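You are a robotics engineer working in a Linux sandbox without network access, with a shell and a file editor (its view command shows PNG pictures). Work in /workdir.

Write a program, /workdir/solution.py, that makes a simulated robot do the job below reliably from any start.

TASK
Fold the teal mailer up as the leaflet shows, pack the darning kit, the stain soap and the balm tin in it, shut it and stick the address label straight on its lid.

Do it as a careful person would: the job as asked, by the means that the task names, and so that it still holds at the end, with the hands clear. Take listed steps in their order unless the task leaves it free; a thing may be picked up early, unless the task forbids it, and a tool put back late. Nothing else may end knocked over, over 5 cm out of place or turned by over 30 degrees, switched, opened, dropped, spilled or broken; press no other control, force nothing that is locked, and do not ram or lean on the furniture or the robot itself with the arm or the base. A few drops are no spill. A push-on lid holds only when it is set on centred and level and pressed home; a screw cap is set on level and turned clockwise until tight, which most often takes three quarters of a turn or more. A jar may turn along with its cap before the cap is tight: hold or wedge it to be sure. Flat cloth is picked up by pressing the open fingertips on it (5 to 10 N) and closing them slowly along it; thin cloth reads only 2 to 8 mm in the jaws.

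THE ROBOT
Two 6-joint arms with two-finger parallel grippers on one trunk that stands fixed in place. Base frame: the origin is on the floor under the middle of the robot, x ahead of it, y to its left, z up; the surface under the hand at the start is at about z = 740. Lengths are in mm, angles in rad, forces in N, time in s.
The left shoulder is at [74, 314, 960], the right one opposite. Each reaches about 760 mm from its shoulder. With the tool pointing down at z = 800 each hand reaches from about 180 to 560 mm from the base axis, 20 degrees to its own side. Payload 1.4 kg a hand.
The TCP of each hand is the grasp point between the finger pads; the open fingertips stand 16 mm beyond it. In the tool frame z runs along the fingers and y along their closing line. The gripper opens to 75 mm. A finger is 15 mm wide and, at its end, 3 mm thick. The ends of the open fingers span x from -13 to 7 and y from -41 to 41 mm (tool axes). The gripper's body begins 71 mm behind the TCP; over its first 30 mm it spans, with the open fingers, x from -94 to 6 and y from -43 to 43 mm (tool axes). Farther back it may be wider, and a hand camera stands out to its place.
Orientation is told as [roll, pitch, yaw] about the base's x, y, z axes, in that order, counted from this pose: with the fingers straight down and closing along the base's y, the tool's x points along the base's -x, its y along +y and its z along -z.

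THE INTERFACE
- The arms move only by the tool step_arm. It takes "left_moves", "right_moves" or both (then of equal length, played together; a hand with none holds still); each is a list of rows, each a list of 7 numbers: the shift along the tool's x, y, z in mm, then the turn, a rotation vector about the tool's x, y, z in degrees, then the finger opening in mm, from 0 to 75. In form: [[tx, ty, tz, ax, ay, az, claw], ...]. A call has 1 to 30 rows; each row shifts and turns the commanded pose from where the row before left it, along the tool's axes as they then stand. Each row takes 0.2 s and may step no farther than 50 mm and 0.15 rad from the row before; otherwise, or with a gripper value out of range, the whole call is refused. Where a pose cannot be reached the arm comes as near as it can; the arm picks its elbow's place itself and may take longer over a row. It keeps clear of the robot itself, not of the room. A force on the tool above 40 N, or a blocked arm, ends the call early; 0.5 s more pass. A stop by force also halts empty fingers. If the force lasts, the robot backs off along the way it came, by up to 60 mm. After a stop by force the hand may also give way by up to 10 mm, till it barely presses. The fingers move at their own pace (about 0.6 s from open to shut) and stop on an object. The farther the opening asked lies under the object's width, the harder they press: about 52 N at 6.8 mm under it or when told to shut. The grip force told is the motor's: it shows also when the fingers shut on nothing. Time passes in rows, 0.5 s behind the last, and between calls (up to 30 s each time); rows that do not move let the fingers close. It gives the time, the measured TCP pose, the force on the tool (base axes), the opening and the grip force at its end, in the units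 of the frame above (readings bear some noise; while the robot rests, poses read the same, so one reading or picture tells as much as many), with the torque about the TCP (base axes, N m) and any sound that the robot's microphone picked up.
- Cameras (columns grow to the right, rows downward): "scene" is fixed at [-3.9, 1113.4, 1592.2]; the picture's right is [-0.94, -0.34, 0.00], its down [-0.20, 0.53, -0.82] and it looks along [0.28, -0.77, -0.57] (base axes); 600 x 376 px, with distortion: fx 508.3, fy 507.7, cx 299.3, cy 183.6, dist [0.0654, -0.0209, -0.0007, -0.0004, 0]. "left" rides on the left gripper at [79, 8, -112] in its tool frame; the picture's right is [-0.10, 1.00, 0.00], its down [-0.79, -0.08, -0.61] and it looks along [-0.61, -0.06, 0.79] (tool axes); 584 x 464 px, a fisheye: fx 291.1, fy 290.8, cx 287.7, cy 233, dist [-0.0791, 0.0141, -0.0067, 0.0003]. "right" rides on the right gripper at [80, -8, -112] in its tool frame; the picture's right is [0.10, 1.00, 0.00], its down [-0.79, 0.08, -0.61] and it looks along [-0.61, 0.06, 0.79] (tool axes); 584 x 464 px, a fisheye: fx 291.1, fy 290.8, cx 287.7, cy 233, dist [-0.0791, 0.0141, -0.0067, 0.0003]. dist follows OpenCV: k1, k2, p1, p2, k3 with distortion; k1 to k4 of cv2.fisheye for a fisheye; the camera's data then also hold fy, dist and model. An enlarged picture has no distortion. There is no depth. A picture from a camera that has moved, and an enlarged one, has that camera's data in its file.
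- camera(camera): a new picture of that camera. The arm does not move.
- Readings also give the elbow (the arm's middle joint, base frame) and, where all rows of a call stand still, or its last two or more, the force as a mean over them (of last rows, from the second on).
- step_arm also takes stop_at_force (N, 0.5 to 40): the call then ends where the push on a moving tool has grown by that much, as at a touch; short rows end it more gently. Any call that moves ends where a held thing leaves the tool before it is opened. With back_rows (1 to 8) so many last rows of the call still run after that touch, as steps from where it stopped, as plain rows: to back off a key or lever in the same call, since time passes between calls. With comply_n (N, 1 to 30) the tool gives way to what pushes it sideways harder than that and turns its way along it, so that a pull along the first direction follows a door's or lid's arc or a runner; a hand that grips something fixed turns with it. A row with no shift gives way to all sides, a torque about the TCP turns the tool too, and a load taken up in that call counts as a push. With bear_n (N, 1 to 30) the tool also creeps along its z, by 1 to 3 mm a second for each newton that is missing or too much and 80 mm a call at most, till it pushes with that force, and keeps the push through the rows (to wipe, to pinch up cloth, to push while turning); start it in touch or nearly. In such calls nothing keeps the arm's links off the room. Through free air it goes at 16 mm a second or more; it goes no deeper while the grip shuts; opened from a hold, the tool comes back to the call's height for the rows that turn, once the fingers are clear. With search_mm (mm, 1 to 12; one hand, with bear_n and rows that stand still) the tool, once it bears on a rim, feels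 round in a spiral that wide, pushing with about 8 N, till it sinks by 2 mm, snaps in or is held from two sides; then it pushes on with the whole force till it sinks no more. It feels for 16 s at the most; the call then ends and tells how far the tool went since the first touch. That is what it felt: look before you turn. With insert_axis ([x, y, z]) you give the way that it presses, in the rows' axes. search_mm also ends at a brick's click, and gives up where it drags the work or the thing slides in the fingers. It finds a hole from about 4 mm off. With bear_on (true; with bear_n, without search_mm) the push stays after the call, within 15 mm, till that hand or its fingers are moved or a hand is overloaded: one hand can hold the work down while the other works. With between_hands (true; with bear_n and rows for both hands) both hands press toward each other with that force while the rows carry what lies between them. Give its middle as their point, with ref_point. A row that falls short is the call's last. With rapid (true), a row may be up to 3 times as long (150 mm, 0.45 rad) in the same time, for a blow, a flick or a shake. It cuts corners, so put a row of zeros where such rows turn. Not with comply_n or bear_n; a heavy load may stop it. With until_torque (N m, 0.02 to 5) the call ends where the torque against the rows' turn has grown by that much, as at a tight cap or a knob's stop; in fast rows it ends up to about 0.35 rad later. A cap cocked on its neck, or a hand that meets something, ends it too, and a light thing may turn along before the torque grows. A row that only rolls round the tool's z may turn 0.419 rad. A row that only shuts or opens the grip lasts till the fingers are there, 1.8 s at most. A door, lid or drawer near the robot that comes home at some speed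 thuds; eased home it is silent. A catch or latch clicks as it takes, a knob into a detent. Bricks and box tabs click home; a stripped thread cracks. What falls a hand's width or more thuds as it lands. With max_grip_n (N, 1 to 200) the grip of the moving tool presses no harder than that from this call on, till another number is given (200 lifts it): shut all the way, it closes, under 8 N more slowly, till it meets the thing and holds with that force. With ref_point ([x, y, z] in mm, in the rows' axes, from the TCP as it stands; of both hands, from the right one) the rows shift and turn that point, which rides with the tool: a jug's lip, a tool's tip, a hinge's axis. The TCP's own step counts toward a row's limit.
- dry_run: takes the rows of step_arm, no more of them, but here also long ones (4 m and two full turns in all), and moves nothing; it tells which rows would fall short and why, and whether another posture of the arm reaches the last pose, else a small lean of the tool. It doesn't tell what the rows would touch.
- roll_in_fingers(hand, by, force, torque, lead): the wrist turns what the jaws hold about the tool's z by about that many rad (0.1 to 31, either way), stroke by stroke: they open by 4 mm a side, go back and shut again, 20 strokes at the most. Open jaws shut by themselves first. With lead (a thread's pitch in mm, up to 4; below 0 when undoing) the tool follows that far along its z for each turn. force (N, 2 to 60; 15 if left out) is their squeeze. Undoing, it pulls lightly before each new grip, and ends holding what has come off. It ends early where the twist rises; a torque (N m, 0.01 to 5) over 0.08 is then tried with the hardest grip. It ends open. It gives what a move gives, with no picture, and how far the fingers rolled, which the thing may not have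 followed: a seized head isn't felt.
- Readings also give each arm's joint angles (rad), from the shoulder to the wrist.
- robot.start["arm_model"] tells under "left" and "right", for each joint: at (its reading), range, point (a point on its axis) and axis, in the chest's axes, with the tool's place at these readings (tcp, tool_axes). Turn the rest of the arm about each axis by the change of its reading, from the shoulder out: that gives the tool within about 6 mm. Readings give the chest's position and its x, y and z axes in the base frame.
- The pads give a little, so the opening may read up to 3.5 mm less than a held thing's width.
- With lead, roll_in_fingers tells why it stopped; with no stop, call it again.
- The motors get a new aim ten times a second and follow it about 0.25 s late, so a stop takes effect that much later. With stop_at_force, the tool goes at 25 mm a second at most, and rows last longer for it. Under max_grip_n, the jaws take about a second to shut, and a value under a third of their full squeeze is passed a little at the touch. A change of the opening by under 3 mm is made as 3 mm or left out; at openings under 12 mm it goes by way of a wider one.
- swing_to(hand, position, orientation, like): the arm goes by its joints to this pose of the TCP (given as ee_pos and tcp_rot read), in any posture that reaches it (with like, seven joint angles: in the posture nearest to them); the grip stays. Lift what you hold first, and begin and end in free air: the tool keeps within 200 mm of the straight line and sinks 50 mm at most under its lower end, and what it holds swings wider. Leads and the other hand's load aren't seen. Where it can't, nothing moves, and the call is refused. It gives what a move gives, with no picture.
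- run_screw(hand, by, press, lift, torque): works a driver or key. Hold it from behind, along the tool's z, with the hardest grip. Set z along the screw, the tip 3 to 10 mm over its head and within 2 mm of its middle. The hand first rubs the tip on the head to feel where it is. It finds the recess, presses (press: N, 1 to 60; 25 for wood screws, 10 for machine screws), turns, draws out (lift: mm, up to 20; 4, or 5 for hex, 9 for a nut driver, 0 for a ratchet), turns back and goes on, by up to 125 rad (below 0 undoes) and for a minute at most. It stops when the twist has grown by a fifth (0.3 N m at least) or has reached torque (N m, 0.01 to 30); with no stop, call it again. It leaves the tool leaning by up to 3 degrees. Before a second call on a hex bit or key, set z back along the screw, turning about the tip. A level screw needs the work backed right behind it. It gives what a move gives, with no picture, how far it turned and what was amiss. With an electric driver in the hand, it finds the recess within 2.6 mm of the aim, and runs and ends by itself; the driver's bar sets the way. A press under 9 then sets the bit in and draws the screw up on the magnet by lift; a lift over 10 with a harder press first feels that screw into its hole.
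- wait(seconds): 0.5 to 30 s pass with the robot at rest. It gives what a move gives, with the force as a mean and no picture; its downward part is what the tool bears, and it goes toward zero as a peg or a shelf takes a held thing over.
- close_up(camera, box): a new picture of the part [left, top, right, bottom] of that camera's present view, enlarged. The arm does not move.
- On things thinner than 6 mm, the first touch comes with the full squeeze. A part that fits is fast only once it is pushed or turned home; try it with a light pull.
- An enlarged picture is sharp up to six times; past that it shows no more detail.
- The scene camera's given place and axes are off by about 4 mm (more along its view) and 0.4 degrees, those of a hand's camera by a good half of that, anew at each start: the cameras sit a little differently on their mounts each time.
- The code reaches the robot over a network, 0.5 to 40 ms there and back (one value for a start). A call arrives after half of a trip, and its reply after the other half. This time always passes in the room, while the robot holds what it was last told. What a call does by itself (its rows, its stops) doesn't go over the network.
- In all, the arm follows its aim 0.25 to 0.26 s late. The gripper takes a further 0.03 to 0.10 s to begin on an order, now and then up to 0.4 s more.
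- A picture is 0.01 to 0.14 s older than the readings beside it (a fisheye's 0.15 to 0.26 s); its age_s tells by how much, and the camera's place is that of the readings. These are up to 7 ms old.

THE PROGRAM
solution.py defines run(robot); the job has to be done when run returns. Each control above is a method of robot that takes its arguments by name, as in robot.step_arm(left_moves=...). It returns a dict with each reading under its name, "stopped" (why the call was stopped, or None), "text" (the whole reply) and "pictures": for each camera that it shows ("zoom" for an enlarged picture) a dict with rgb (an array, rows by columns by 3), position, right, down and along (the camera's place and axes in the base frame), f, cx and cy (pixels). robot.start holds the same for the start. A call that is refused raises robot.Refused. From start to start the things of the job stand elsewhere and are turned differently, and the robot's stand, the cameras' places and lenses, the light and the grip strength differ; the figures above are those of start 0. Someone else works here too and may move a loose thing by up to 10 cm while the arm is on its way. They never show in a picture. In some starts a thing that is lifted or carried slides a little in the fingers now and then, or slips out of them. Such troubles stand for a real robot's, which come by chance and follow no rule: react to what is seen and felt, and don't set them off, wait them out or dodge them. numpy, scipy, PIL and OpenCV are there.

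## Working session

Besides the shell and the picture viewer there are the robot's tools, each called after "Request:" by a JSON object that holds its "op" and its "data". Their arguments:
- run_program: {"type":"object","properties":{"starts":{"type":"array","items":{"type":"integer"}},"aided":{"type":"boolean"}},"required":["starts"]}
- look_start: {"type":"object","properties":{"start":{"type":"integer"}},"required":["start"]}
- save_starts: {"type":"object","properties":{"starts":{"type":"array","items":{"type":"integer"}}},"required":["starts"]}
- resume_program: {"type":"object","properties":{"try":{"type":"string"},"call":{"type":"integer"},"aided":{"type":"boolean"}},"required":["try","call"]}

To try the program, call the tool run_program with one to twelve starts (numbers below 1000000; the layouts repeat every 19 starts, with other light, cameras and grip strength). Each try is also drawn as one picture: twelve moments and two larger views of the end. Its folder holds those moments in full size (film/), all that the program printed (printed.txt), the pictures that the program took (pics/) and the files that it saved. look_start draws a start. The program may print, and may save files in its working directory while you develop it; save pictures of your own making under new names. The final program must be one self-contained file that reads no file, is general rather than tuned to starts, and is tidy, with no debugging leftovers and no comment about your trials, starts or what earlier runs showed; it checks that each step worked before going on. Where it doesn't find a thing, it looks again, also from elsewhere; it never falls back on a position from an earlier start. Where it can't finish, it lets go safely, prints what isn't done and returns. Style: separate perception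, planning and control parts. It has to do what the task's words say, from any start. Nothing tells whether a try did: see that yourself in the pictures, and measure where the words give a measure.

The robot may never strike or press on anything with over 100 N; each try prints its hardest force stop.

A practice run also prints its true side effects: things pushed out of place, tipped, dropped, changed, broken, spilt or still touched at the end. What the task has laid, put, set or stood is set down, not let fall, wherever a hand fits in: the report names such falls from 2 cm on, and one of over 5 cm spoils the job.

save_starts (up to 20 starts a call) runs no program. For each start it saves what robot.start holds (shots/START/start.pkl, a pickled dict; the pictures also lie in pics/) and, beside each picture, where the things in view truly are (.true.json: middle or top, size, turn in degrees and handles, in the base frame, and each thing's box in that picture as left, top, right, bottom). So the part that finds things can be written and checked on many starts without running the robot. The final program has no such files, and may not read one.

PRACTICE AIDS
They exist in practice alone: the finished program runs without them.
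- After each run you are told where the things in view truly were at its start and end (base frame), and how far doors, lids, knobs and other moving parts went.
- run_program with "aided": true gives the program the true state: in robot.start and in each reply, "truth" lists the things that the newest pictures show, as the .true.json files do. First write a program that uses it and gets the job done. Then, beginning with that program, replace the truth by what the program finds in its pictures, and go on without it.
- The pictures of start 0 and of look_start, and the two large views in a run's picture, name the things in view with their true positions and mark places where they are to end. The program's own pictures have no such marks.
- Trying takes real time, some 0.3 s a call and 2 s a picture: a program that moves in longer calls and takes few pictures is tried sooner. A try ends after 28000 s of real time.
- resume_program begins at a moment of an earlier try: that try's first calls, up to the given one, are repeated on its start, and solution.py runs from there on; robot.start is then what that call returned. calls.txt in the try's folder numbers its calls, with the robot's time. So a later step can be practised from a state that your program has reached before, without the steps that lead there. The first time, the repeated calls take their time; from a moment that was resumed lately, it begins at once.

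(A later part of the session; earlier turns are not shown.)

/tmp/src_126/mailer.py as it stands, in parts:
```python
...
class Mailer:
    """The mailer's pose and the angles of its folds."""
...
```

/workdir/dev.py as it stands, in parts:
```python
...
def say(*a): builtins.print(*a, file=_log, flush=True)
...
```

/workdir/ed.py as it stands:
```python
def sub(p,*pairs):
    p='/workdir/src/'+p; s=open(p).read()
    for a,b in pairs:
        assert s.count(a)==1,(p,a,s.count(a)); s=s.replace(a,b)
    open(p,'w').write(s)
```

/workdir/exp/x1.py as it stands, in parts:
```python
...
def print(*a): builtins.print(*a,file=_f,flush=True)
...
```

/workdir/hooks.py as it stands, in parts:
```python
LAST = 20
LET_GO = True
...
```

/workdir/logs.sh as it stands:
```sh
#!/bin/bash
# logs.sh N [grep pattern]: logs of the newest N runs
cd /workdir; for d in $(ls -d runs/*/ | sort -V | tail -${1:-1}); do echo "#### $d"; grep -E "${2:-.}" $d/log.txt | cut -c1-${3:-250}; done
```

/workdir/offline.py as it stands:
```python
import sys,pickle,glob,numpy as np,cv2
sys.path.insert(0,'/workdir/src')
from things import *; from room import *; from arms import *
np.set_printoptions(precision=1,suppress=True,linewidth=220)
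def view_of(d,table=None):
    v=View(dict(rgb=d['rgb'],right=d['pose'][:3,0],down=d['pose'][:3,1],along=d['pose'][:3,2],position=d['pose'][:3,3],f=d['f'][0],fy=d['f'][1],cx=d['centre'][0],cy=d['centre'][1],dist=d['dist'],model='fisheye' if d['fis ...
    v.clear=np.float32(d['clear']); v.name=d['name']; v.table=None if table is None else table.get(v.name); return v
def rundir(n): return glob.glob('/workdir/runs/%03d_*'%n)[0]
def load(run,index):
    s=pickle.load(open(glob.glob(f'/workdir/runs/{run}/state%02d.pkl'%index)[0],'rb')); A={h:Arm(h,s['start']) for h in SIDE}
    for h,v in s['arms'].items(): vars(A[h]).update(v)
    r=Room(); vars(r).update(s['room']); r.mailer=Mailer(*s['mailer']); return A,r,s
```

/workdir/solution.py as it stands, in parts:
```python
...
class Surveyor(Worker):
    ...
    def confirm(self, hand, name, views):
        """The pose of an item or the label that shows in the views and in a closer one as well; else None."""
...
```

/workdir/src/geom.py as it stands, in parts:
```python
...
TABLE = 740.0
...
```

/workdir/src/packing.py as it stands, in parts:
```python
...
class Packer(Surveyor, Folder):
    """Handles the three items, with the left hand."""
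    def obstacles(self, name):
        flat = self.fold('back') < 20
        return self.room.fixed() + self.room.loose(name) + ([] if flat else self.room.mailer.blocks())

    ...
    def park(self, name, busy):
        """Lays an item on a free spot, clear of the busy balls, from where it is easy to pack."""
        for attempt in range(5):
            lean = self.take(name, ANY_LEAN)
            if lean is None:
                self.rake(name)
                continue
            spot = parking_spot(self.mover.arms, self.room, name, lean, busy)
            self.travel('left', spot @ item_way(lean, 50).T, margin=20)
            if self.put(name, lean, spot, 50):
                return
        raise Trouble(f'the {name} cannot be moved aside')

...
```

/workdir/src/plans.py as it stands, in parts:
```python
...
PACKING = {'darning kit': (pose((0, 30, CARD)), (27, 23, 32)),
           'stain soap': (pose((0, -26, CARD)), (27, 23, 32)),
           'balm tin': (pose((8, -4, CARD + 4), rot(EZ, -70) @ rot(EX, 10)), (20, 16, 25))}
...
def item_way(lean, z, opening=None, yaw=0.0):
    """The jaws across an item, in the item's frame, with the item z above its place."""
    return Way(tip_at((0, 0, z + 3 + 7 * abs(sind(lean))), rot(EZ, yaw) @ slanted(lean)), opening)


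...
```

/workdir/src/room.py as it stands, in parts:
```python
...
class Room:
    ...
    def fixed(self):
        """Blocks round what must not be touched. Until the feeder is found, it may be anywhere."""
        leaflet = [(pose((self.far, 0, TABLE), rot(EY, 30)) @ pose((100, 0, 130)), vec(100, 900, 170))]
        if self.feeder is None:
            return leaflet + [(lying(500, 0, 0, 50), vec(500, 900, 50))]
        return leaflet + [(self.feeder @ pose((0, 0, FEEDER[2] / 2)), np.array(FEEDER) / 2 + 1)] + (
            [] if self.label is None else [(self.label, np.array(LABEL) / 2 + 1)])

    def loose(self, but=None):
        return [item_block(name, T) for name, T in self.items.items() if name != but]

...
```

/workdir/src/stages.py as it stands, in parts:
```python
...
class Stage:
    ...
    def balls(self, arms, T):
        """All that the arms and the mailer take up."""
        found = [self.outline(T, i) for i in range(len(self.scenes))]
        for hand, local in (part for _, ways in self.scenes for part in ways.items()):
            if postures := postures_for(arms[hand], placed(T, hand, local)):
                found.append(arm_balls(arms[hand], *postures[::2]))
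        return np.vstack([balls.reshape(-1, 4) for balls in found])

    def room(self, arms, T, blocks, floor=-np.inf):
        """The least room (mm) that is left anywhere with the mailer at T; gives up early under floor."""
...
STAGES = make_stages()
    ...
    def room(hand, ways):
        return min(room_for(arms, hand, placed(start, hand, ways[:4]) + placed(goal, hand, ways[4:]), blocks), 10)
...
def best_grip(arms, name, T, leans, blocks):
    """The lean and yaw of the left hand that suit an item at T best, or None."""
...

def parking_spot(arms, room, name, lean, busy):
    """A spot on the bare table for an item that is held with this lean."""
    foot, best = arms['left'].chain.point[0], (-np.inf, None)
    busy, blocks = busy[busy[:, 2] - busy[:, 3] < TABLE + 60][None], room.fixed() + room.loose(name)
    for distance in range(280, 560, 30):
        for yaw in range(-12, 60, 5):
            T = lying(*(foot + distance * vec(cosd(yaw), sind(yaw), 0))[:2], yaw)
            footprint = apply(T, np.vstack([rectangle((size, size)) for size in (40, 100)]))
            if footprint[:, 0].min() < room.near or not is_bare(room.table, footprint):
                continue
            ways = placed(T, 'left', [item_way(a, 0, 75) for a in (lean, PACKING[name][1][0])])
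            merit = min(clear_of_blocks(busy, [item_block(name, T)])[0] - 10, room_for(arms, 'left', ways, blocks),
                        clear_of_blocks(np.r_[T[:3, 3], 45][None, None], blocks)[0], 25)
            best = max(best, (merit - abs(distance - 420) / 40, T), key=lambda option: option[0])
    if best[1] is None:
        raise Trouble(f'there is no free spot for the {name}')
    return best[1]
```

```bash
cd /workdir && cat > /tmp/r6.py <<'EOF'
import sys,time; sys.path.insert(0,'/workdir')
from offline import *
from stages import *
import inspect as I
for f in sorted(glob.glob('/workdir/runs/1[23]*/state15.pkl'))[-9:]:
    run=f.split('/')[-2]; A,r,s=load(run,15); r.mailer=Mailer(s['places']['pack'],r.mailer.folds); out=run
    for name,lean in (('balm tin',35),('darning kit',48),('stain soap',0)):
        blocks=r.fixed()+r.loose(name)+r.mailer.blocks(); busy=STAGES['pack'].balls(A,r.mailer.T); t=time.time()
        T=parking_spot(A,r,name,lean,busy,*([blocks] if 'blocks' in I.signature(parking_spot).parameters else []))
        out+=' | %s %s %s %.0fs'%(name[:4],T[:2,3].round(),best_grip(A,name,T,PACKING[name][1],blocks),time.time()-t)
    print(out)
EOF
python3 /tmp/r6.py; cat > /tmp/e5.py <<'EOF'
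import sys; sys.path.insert(0,'/workdir')
from ed import sub
sub('stages.py',
('''def parking_spot(arms, room, name, lean, busy):
    """A spot on the bare table for an item that is held with this lean."""''','''def parking_spot(arms, room, name, lean, busy, blocks):
    """A spot on the bare table where an item can be set down with this lean, and taken up again for packing."""'''),
('''    busy, blocks = busy[busy[:, 2] - busy[:, 3] < TABLE + 60][None], room.fixed() + room.loose(name)
''','''    busy = busy[busy[:, 2] - busy[:, 3] < TABLE + 60][None]
'''),
('''[item_way(a, 0, 75) for a in (lean, PACKING[name][1][0])])''','''[item_way(a, z, 75) for a in (lean, PACKING[name][1][0]) for z in (0, 65)])'''))
sub('packing.py',("parking_spot(self.mover.arms, self.room, name, lean, busy)","parking_spot(self.mover.arms, self.room, name, lean, busy, self.obstacles(name))"))
EOF
python3 /tmp/e5.py; echo; python3 /tmp/r6.py
```

```text
Traceback (most recent call last):
  File "/tmp/r6.py", line 6, in <module>
    run=f.split('/')[-2]; A,r,s=load(run,15); r.mailer=Mailer(s['places']['pack'],r.mailer.folds); out=run
                                                              ~^^^^^^^^^^
KeyError: 'places'
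Traceback (most recent call last):
  File "/tmp/r6.py", line 6, in <module>
    run=f.split('/')[-2]; A,r,s=load(run,15); r.mailer=Mailer(s['places']['pack'],r.mailer.folds); out=run
                                                              ~^^^^^^^^^^
KeyError: 'places'
```

```bash
cd /workdir && grep -n "pickle.dump\|pickle.load" -B2 -A5 dev.py | head -50; ls runs/1[23]*/state15.pkl
```

```text
47-                 room={k: v for k, v in vars(job.room).items() if k != 'mailer'},
48-                 job={k: v for k, v in vars(job).items() if k not in ('mover', 'eyes', 'room')})
49:    os.makedirs('/tmp/states', exist_ok=True); pickle.dump(state, open('/tmp/states/' + spy.key, 'wb')); pickle.dump(state, open('state%02d.pkl' % index, 'wb'))
50-def _load(spy):
51-    want = np.array(_key(spy.start).split('_'), float)
52-    near = [f for f in os.listdir('/tmp/states') if (np.abs(np.array(f.split('_'), float) - want) <= (.25, 1, 1)).all()]
53:    return pickle.load(open(max(('/tmp/states/' + f for f in near), key=os.path.getmtime), 'rb'))
54-def restore(spy, s):
55-    spy.start, spy.G, spy.all, spy.calls = s['start'], s['G'], s['all'] | spy.all, s['calls']; job = Job(spy)
56-    for h, v in s['arms'].items(): vars(job.mover[h]).update(v)
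57-    job.eyes.mount, job.eyes.scene_error, job.eyes.table = s['eyes']
58-    vars(job.room).update(s['room']); job.room.mailer = Mailer(*s['mailer']); vars(job).update(s['job'])
runs/124_start11/state15.pkl
runs/124_start12/state15.pkl
runs/124_start13/state15.pkl
runs/124_start15/state15.pkl
runs/124_start16/state15.pkl
runs/126_start19/state15.pkl
runs/126_start20/state15.pkl
runs/126_start24/state15.pkl
runs/128_start22/state15.pkl
runs/128_start25/state15.pkl
runs/128_start26/state15.pkl
runs/128_start46/state15.pkl
runs/128_start55/state15.pkl
runs/128_start56/state15.pkl
runs/132_start109/state15.pkl
runs/137_start46/state15.pkl
```

```bash
cd /workdir && sed -i "s/s\['places'\]/s['job']['places']/" /tmp/r6.py && python3 /tmp/r6.py
```

```text
126_start24 | balm [486. 360.] (20, 0) 0s | darn [579. 327.] (27, 0) 0s | stai [421. 534.] (27, 0) 0s
128_start22 | balm [490. 323.] (20, 0) 0s | darn [484. 480.] (27, 0) 0s | stai [490. 323.] (27, 0) 0s
128_start25 | balm [459. 321.] (20, 0) 0s | darn [489. 323.] (27, 0) 0s | stai [421. 534.] (27, 0) 0s
128_start26 | balm [388. 664.] (20, 0) 0s | darn [519. 324.] (27, 0) 0s | stai [460. 321.] (27, 0) 0s
128_start46 | balm [421. 534.] (20, 0) 0s | darn [479. 397.] (27, 0) 0s | stai [460. 321.] (27, 0) 0s
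128_start55 | balm [348. 619.] (20, 0) 0s | darn [421. 534.] (27, 0) 0s | stai [486. 360.] (27, 0) 0s
128_start56 | balm [489. 322.] (20, 0) 0s | darn [489. 322.] (27, 0) 0s | stai [489. 322.] (27, 0) 0s
132_start109 | balm [490. 323.] (20, 0) 0s | darn [396. 518.] (27, 0) 0s | stai [400. 318.] (27, 0) 0s
137_start46 | balm [421. 534.] (20, 0) 0s | darn [479. 397.] (27, 0) 0s | stai [460. 321.] (27, 0) 0s
```

```bash
cd /workdir && cat > /tmp/x.py <<'EOF'
_pk = Packer.pack_item
def _pack_item(s, name):
    s.park(name, STAGES['pack'].balls(s.mover.arms, s.room.mailer.T)); say('  parked', name, s.room.items[name][:2, 3].round())
    _pk(s, name)
Packer.pack_item = _pack_item
EOF
sed -i 's/^LAST = 20/LAST = 15/' hooks.py && python3 build.py dev; grep "== 15" runs/128_start55/log.txt runs/137_start46/log.txt runs/132_start109/log.txt | cut -c1-80
```

```text
2920 lines
runs/128_start55/log.txt:== 15 pack call 253 t=566 TRUE 416,156,-2 t0 lfe90 lbe9
```

Request:
{"op": "resume_program", "data": {"try": "128_start55", "call": 253, "aided": true}}

```text
start 55: the program ran to its end; ended at 757 s after 96 calls; force stops 0; side effects: none; picture: runs/151_start55/film.png
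truly, at the start (base frame, mm): teal mailer middle [261.0, 33.0, 741.0], turned -65.0 degrees; darning kit middle [353.0, 478.0, 748.0], turned -140.0 degrees; teal mailer inside top [265.0, 34.0, 743.0], turned -65.0 degrees; stain soap middle [351.0, 321.0, 748.0], turned 84.0 degrees; balm tin middle [426.0, 351.0, 748.0], turned -6.0 degrees; address label middle [428.0, -316.0, 815.0], turned -58.0 degrees; teal mailer right outer wall middle [321.0, -91.0, 741.0], turned to 0.0 degrees (shut 90.0, open 0.0); teal mailer front wall middle [173.0, -9.0, 741.0], turned to 0.0 degrees (shut 90.0, open 0.0); teal mailer right front ear middle [230.0, -125.0, 741.0], turned to -0.0 degrees (shut 90.0, open 0.0); teal mailer right wall top middle [337.0, -125.0, 741.0], turned to 0.0 degrees (shut 90.0, open 0.0); teal mailer back wall middle [350.0, 75.0, 741.0], turned to -0.0 degrees (shut 90.0, open 0.0); teal mailer right back ear middle [404.0, -42.0, 741.0], turned to 0.0 degrees (shut 90.0, open 0.0); teal mailer right inner wall middle [353.0, -158.0, 741.0], turned to 0.0 degrees (shut 90.0, open 0.0); teal mailer left lid wing middle [387.0, 223.0, 741.0], turned to 0.0 degrees (shut 90.0, open 0.0); teal mailer left back ear middle [293.0, 190.0, 741.0], turned to 0.0 degrees (shut 90.0, open 0.0); teal mailer left outer wall middle [202.0, 157.0, 741.0], turned to 0.0 degrees (shut 90.0, open 0.0)
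truly, at the end (base frame, mm): teal mailer middle [401.0, 99.0, 741.0], turned -100.0 degrees; darning kit middle [411.0, 146.0, 751.0], turned 168.0 degrees; teal mailer inside top [405.0, 99.0, 743.0], turned -100.0 degrees; stain soap middle [397.0, 48.0, 751.0], turned -6.0 degrees; balm tin middle [406.0, 97.0, 751.0], turned -84.0 degrees; address label middle [428.0, -316.0, 815.0], turned -58.0 degrees; teal mailer tuck flap middle [468.0, 88.0, 965.0], turned to -0.9 degrees (shut 90.0, open 0.0); teal mailer lid middle [466.0, 88.0, 872.0], turned to -1.4 degrees (shut 90.0, open 0.0); teal mailer front wall middle [338.0, 110.0, 775.0], turned to 89.4 degrees (shut 90.0, open 0.0); teal mailer right wall top middle [384.0, 1.0, 809.0], turned to 92.3 degrees (shut 90.0, open 0.0); teal mailer right lid wing middle [445.0, -28.0, 873.0], turned to 0.1 degrees (shut 90.0, open 0.0); teal mailer left wall top middle [418.0, 198.0, 809.0], turned to 91.5 degrees (shut 90.0, open 0.0); teal mailer right front ear middle [349.0, 7.0, 775.0], turned to 89.6 degrees (shut 90.0, open 0.0); teal mailer right inner wall middle [385.0, 4.0, 776.0], turned to 87.1 degrees (shut 90.0, open 0.0); teal mailer left lid wing middle [488.0, 203.0, 873.0], turned to -6.1 degrees (shut 90.0, open 0.0); teal mailer right outer wall middle [384.0, -3.0, 776.0], turned to 89.6 degrees (shut 90.0, open 0.0)
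truly, parts that move: teal mailer right outer wall turns from 90 (shut) to 0 (open) degrees: 0 at the start, 0 to 90.4 on the way, 89.6 at the end; teal mailer front wall turns from 90 (shut) to 0 (open) degrees: 0 at the start, 0 to 89.8 on the way, 89.4 at the end; teal mailer right front ear turns from 90 (shut) to 0 (open) degrees: -0 at the start, -0 to 150.3 on the way, 89.6 at the end; teal mailer right wall top turns from 90 (shut) to 0 (open) degrees: 0 at the start, 0 to 97.6 on the way, 92.3 at the end; teal mailer back wall turns from 90 (shut) to 0 (open) degrees: -0 at the start, -0 to 161.9 on the way, 90.1 at the end; teal mailer right back ear turns from 90 (shut) to 0 (open) degrees: 0 at the start, -77.3 to 163 on the way, 89.6 at the end; teal mailer right inner wall turns from 90 (shut) to 0 (open) degrees: 0 at the start, 0 to 106.3 on the way, 87.1 at the end; teal mailer left lid wing turns from 90 (shut) to 0 (open) degrees: 0 at the start, -24.7 to 20 on the way, -6.1 at the end
```

```bash
cd /workdir && ./logs.sh 1 "==|parked|item|Troub|Error" 130
```

```text
#### runs/151_start55/
== 15 pack call 253 t=566 TRUE 416,156,-2 t0 lfe90 lbe90 lo90 lt93 li88 rfe90 ro90 rt92 ri87
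  item darning kit moved 1 err [-2.9  2.3  0. ] -1
  parked darning kit [421. 534.]
  item darning kit moved 2 err [-2.9  3.4  0. ] -0
  fit2 c277 v1 sup 0.75 n194 err [ 0.9  0.1 -0.5] -0 L1~1/0 15<approach:2076<pack_item:2574<_pac
  item stain soap moved 3 err [ 1.1 -4.2  0. ] -1
  parked stain soap [486. 360.]
  item stain soap moved 3 err [ 2.4 -1.6  0. ] -0
  fit5 c306 v1 sup 0.94 n253 err [ 0.  -0.6 -0.7] -1 L-1~1/-1 15<approach:2076<pack_item:2574<_pac
  item balm tin moved 2 err [ 6.6 -3.4  0. ] 3
  parked balm tin [486. 360.]
  item balm tin moved 2 err [ 5.5 -3.   0. ] 4
  fit9 c342 v1 sup 0.89 n160 err [ 0.2 -1.4  0.1] -0 L-2~1/-1 15<approach:2076<pack_item:2574<_pac
== END call 349 t=757 cpu 7 TRUE 402,103,-10 t0 F89 lw-6 lt92 rfe90 ro90 rt92 ri87
```

```bash
cd /workdir && rm /tmp/x.py; sed -i 's/^LAST = 15/LAST = 20/' hooks.py; sed -n '1,52p;104,140p' src/worker.py; cat src/closing.py src/labelling.py
```

```text
import numpy as np
from geom import *
from mailer import *
from arms import *
from body import *
from outline import *
from things import *
from eyes import *
from room import *
from plans import *
from stages import *

LYING = (8, 8, 1, 0.2, 0.2, 4)
SHOVED = (50, 50, 1, 0.2, 0.2, 15)
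TIPPED = (10, 10, 6, 3, 6, 4)


class Worker:
    """Gets about and looks round."""

    def __init__(self, robot):
        self.mover = Mover(robot)
        self.eyes = Eyes(robot, self.mover)
        self.room = Room()
        self.places, self.stage = {}, None

    def router(self, hand, opening=None, margin=0.0):
        other = self.mover[OTHER[hand]]
        opening = self.mover[hand].opening if opening is None else opening
        return Router(self.mover[hand], opening, taken_up(other, other.q, other.command_q, other.width),
                      [(T, half + margin) for T, half in self.room.blocks()])

    def travel(self, hand, goal, opening=None, rest=0, margin=0.0):
        """Takes the hand through free air to a pose or a posture; margin makes room for what it holds."""
        arm = self.mover[hand]
        if goal.shape == (4, 4):
            seed = arm.posture(goal)
            q, error = arm.joints_for(goal, arm.command_q if seed is None else seed)
            if error > 12:
                raise Trouble(f'the {hand} hand cannot reach {np.round(goal[:3, 3])}')
            goal = q
        widest = max(arm.opening, opening or 0)
        for attempt in range(3):
            router = self.router(hand, widest, margin)
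            try:
                return self.mover.swing(hand, router.route(arm.command_q, goal, 15 * attempt), opening, rest)
            except Stopped:
                if attempt == 2:
                    raise

    def rest(self, hand):
        """Takes the hand up and out of the way."""
    def inspect(self, hand, loose=None, near=None, spread=LYING, target=(0, 0, 50), slopes=(35, 80)):
        """Finds the mailer anew, with the loose folds, from near a way that the hand is about to take."""
        guess, views, loose = self.room.mailer, [], loose or {}
        if spread is not TIPPED:
            guess = guess.changed(levelled(guess.T))
        near = None if near is None else self.mover[hand].posture(self.at(hand, near).T)
        for attempt in range(4):
            far = 70 * (attempt > 1)
            views.append(self.view_from(hand, apply(guess.T, target), (260 + far, 340 + far), slopes, near,
                                        [view.pose[:3, 3] for view in views]))
            fit = fit_mailer(views, guess, spread, loose)
            if fit.support < 0.7 and spread is not TIPPED:
                fit = max(fit, fit_mailer(views, guess, SHOVED, loose), key=lambda f: f.support)
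            if fit.support > 0.8 - 0.06 * attempt and fit.doubt[[0, 1, 5]].max() < 1 + 0.2 * attempt:
                return self.accept(fit, spread)
        raise Trouble('the mailer does not look as it should')

    def approach(self, starts, loose=None, margin=0.0):
        """Takes the hands to where their ways start, and makes sure from there that the free mailer has not moved."""
        first = next(iter(starts))
        for attempt in range(4):
            for hand in reversed(starts):
                self.travel(hand, self.at(hand, starts[hand]).T, starts[hand].opening, 2 * (hand == first), margin)
            fit = Fit([self.eyes.take(first)], self.room.mailer, (3, 3, 1, 0.2, 0.2, 1.5), loose or {}, reach=12.0)
            if fit.support > 0.6 - 0.1 * attempt:
                return self.accept(fit, LYING)
            self.inspect(first, loose, starts[first])
        raise Trouble('the mailer does not stay where it is')
import numpy as np
from folding import *


class Closer(Folder):
    """Folds the lid's flaps and shuts the box."""

    def against(self, holder, ways, share, axes=(1, 1, 0)):
        """The holding hand's answer to the pushes of the working hand's ways."""
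        return [Way(push=self.mover[holder].push - share * way.push * axes) for way in ways]

    def on_lid(self, hand, ways):
        """Ways in the base frame, from ways that are laid out for an upright lid."""
        lean = panel_pose('lid', {'back': 90, 'lid': self.fold('lid')}) @ inv(panel_pose('lid', {'back': 90}))
        return placed(self.room.mailer.T @ lean, hand, ways)

    def inspect_lid(self, hand, loose, near):
        if hand == 'right':
            self.inspect_held(hand, {'lid': 6} | loose, near, (30, 0, 100))
        else:
            self.inspect(hand, {'lid': 6} | loose, near, target=(30, 0, 100))

    def twist(self, hand, name, ways, rest_angle):
        """Breaks a flap's crease by turning the jaws about it, which leaves the lid nearly unloaded."""
        ways_in, twist, ways_out = ways
        self.inspect_lid(hand, {name: 4}, ways_in[0])
        for attempt in range(3):
            self.travel(hand, self.on_lid(hand, ways_in[0]).T, ways_in[0].opening)
            self.mover.go(hand, self.on_lid(hand, ways_in[1:]), rest=1)
            self.follow(hand, twist, rest=2)
            self.mover.wait(1)
            self.follow(hand, ways_out)
            self.expect({name: rest_angle})
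            self.inspect_lid(hand, {name: 20}, ways_out[-1])
            if self.fold(name) > 30:
                return
        raise Trouble(f'the {name} cannot be creased')

    def crease_tuck(self):
        self.hold_wall()
        self.carry('left', 'tuck', 22)
        self.twist('right', 'tuck', tuck_twist_ways(), 45)
        self.rest('right')
        self.carry('left', 'shut', 18)

    def fold_wing(self, hand):
        """Creases a wing and lays it on the lid, where the jaws then hold both."""
        holder, name = OTHER[hand], f'{hand} wing'
        self.twist(hand, name, wing_twist_ways(), 48)
        for attempt in range(3):
            near, fold = wing_fold_ways(min(self.fold(name), 65))
            self.reach(hand, near, rest=1)
            fold = self.at(hand, fold)
            self.mover.move({hand: fold, holder: self.against(holder, fold, 0.7)}, speed=60, rest=3)
            if 4 < self.mover[hand].width < 16:
                self.expect({name: 172, 'lid': 3})
                return
            self.follow(hand, wing_release_ways(3), speed=70)
            self.inspect_lid(hand, {name: 30}, near[0])
        raise Trouble(f'the {name} cannot be folded')

    def fold_wings(self):
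        self.fold_wing('right')
        self.follow('left', [Way(push=NO_PUSH), Way(opening=40), wall_hold_way(90)])
        self.mover.go('right', Way(push=(0, 0, -4)))
        self.fold_wing('left')
        self.mover.wait(8)
        self.follow('left', wing_release_ways(3), speed=70)
        self.expect({'left wing': 100})

    def tighten_knee(self):
        """Narrows the grip across tuck flap and lid till the flap is folded far enough to pass the front wall."""
        for attempt in range(3):
            self.expect({'tuck': 110, 'left wing': 102, 'right wing': 104})
            self.inspect('right', {'lid': 8, 'tuck': 12}, target=(0, 0, 100), slopes=(20, 65))
            if self.fold('tuck') > 107:
                return
            narrower = np.clip(0.7 * (113 - self.fold('tuck')), 4, 9)
            self.mover.go('left', Way(opening=self.mover['left'].opening - narrower), rest=3)

    def shut_lid(self):
        """The right hand lowers the lid halfway; the left one folds the tuck flap under, leads it in and presses."""
        self.rest('left')
        self.follow('right', [lower_lid_way(3, 0, 7)] + [lower_lid_way(a, 2, 7) for a in (15, 30, 46)], turn=20, rest=2)
        self.expect({'lid': 44})
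        self.inspect('left', {'lid': 6, 'tuck': 8}, knee_ways(44, 42)[0][0], target=(0, 0, 100))
        lid = self.fold('lid')
        near, fold, lower = knee_ways(lid, min(self.fold('tuck'), 52))
        self.reach('left', near, rest=1)
        fold = self.at('left', fold)
        self.mover.move({'left': fold, 'right': self.against('right', fold, 0.8, 1)}, speed=50, rest=2)
        self.mover.move({'left': self.at('left', lower[0]), 'right': Way(push=(0, 0, -2))}, speed=50, rest=3)
        self.follow('right', wing_release_ways(lid), speed=70)
        self.tighten_knee()
        self.follow('left', lower[1:], speed=40, turn=20, rest=1)
        self.follow('left', lid_down_ways(), speed=50, turn=25, rest=1)
        self.expect({'lid': 90, 'tuck': 90, 'left wing': 90, 'right wing': 90})
        self.rest('right')
        self.press_lid()

    def press_lid(self):
        self.inspect('left', {'lid': 15}, press_lid_way(90, under=40))
        if self.fold('lid') < 70:
            raise Trouble('the tuck flap has not gone into the box')
        self.reach('left', [press_lid_way(90, under=under) for under in (45, 12, -3)], speed=60, rest=1)
        for force in (9, 14, 20):
            self.mover.press('left', force, rest=3)
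            if apply(self.mover['left'].pose, (0, 0, TIP))[2] < self.room.mailer.T[2, 3] + LID_TOP + 3:
                break
        self.mover.wait(10)
        self.follow('left', [Way(push=NO_PUSH), press_lid_way(90, under=60)])
        self.expect({'lid': 90})
from contextlib import suppress
import numpy as np
from survey import *


class Labeller(Surveyor):
    """Takes the address label off its feeder with the right hand and sticks it on the lid."""

    def find_label(self):
        room = self.room
        T, misfit = fit_solid([self.view_from('right', room.label[:3, 3], (240, 360), (55, 90))], 'label', room.label)
        room.place_label(T if misfit < 3 else self.search('right', 'label'))

    def pick_label(self):
        """Pinches the end of the label that juts out and peels it off; gives the grip."""
        for attempt in range(4):
            self.find_label()
            grip = best_label_grip(self.mover.arms, self.room)
            near, pinch, lift = (placed(self.room.label, 'left', ways) for ways in pick_label_ways(grip))
            self.travel('right', near[0].T, near[0].opening, rest=2)
            T, misfit = fit_solid([self.eyes.take('right')], 'label', self.room.label, partly=True)
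            if misfit < 4 and gap(T, self.room.label)[0] < 10 or attempt == 3:
                break
        self.mover.go('right', near[1:], speed=60, rest=2)
        self.mover.go('right', pinch, speed=15, rest=4)
        self.mover.go('right', lift, speed=50)
        return grip

    def lid_frame(self):
        return self.room.mailer.T @ LABEL_ON_LID

    def label_in_hand(self, grip):
        """How far the label is shifted and turned from its proper place in the jaws; None where it is not there."""
        eyes, seen = [], []
        for turn in (18, 30, 10, 0):
            if eyes:
                self.rest('left')
            try:
                self.travel('right', self.lid_frame() @ show_label_way(grip, turn).T, rest=2, margin=15)
                view = self.view_from('left', apply(self.lid_frame(), (0, 0, 55)), (210, 320), (74, 90),
                                      shun=eyes, size=12)
            except Trouble:
                continue
            eyes.append(view.pose[:3, 3])
            fit = fit_mailer([view], self.room.mailer, LYING, {})
            if fit.support < 0.5:
                self.inspect('left')
                continue
            self.accept(fit, LYING)
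            expected = self.mover['right'].pose @ held_label(grip)
            T, misfit = fit_on_lid(view, self.lid_frame(), hanging_label(LABEL_BITE), expected, (5, 10, 2, 1, 3, 10))
            if misfit < 1.2 + 0.4 * len(seen):
                error = inv(expected) @ T
                return pose((*error[:2, 3], 0), rot(EZ, heading(error)))
            seen.append(T is not None)
        return None if seen and not any(seen) else np.eye(4)

    def stick_label(self):
        for attempt in range(3):
            self.rest('left')
            grip = self.pick_label()
            error = self.label_in_hand(grip)
            if error is not None:
                break
        else:
            raise Trouble('the label cannot be picked up')
        self.room.label = None
        lid = self.lid_frame()
        arc, away = (placed(lid, 'left', ways) for ways in lay_label_ways(grip))
        correction = held_label(grip) @ inv(error) @ inv(held_label(grip))
        arc, away = ([Way(way.T @ correction, way.opening) for way in ways] for ways in (arc, away))
        self.travel('left', lid @ shifted(hold_label_way(60).T, (20, 40, 0)), 0)
        self.mover.go('right', arc[0], speed=80)
        self.mover.go('right', arc[1:], speed=40, rest=2)
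        hold = placed(lid, 'left', [hold_label_way(30), hold_label_way(3), hold_label_way(0, 4)])
        self.mover.go('left', hold, speed=60, rest=2)
        self.mover.go('right', away[0], rest=2)
        self.mover.go('right', away[1:], speed=40)
        self.mover.go('left', placed(lid, 'left', [hold_label_way(0), hold_label_way(40)]), speed=60)
        self.rest('right')

    def smooth_label(self):
        """Presses the label on all over, and looks how it lies."""
        lid = self.lid_frame()
        self.travel('left', lid @ smooth_label_way(30, 0, 45).T, 0)
        for x, y in ((30, -15), (30, 15), (0, 15), (0, -15), (-30, -15), (-30, 15)):
            above, near, on = placed(lid, 'left', [smooth_label_way(x, y, z) for z in (22, 8, 0)])
            self.mover.go('left', [above, near], speed=60)
            with suppress(Stopped):
                self.mover.go('left', on, speed=20)
                self.mover.press('left', 6, rest=3)
            self.mover.go('left', [Way(push=NO_PUSH), above], speed=60)
        view = self.inspect('left', slopes=(60, 88)).views[-1]
        lid = self.lid_frame()
        T, misfit = fit_on_lid(view, lid, corners_of('label'), lid, (30, 30, 2, 0, 0, 30))
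        self.rest('left')
        if misfit > 4 or abs(heading(inv(lid) @ T)) > 8:
            raise Trouble('the label does not lie straight on the lid')
```

```bash
cd /workdir && python3 build.py && awk 'length>120' solution.py | wc -l && cp solution.py /tmp/final_v6.py
```

```text
2841 lines
0
```

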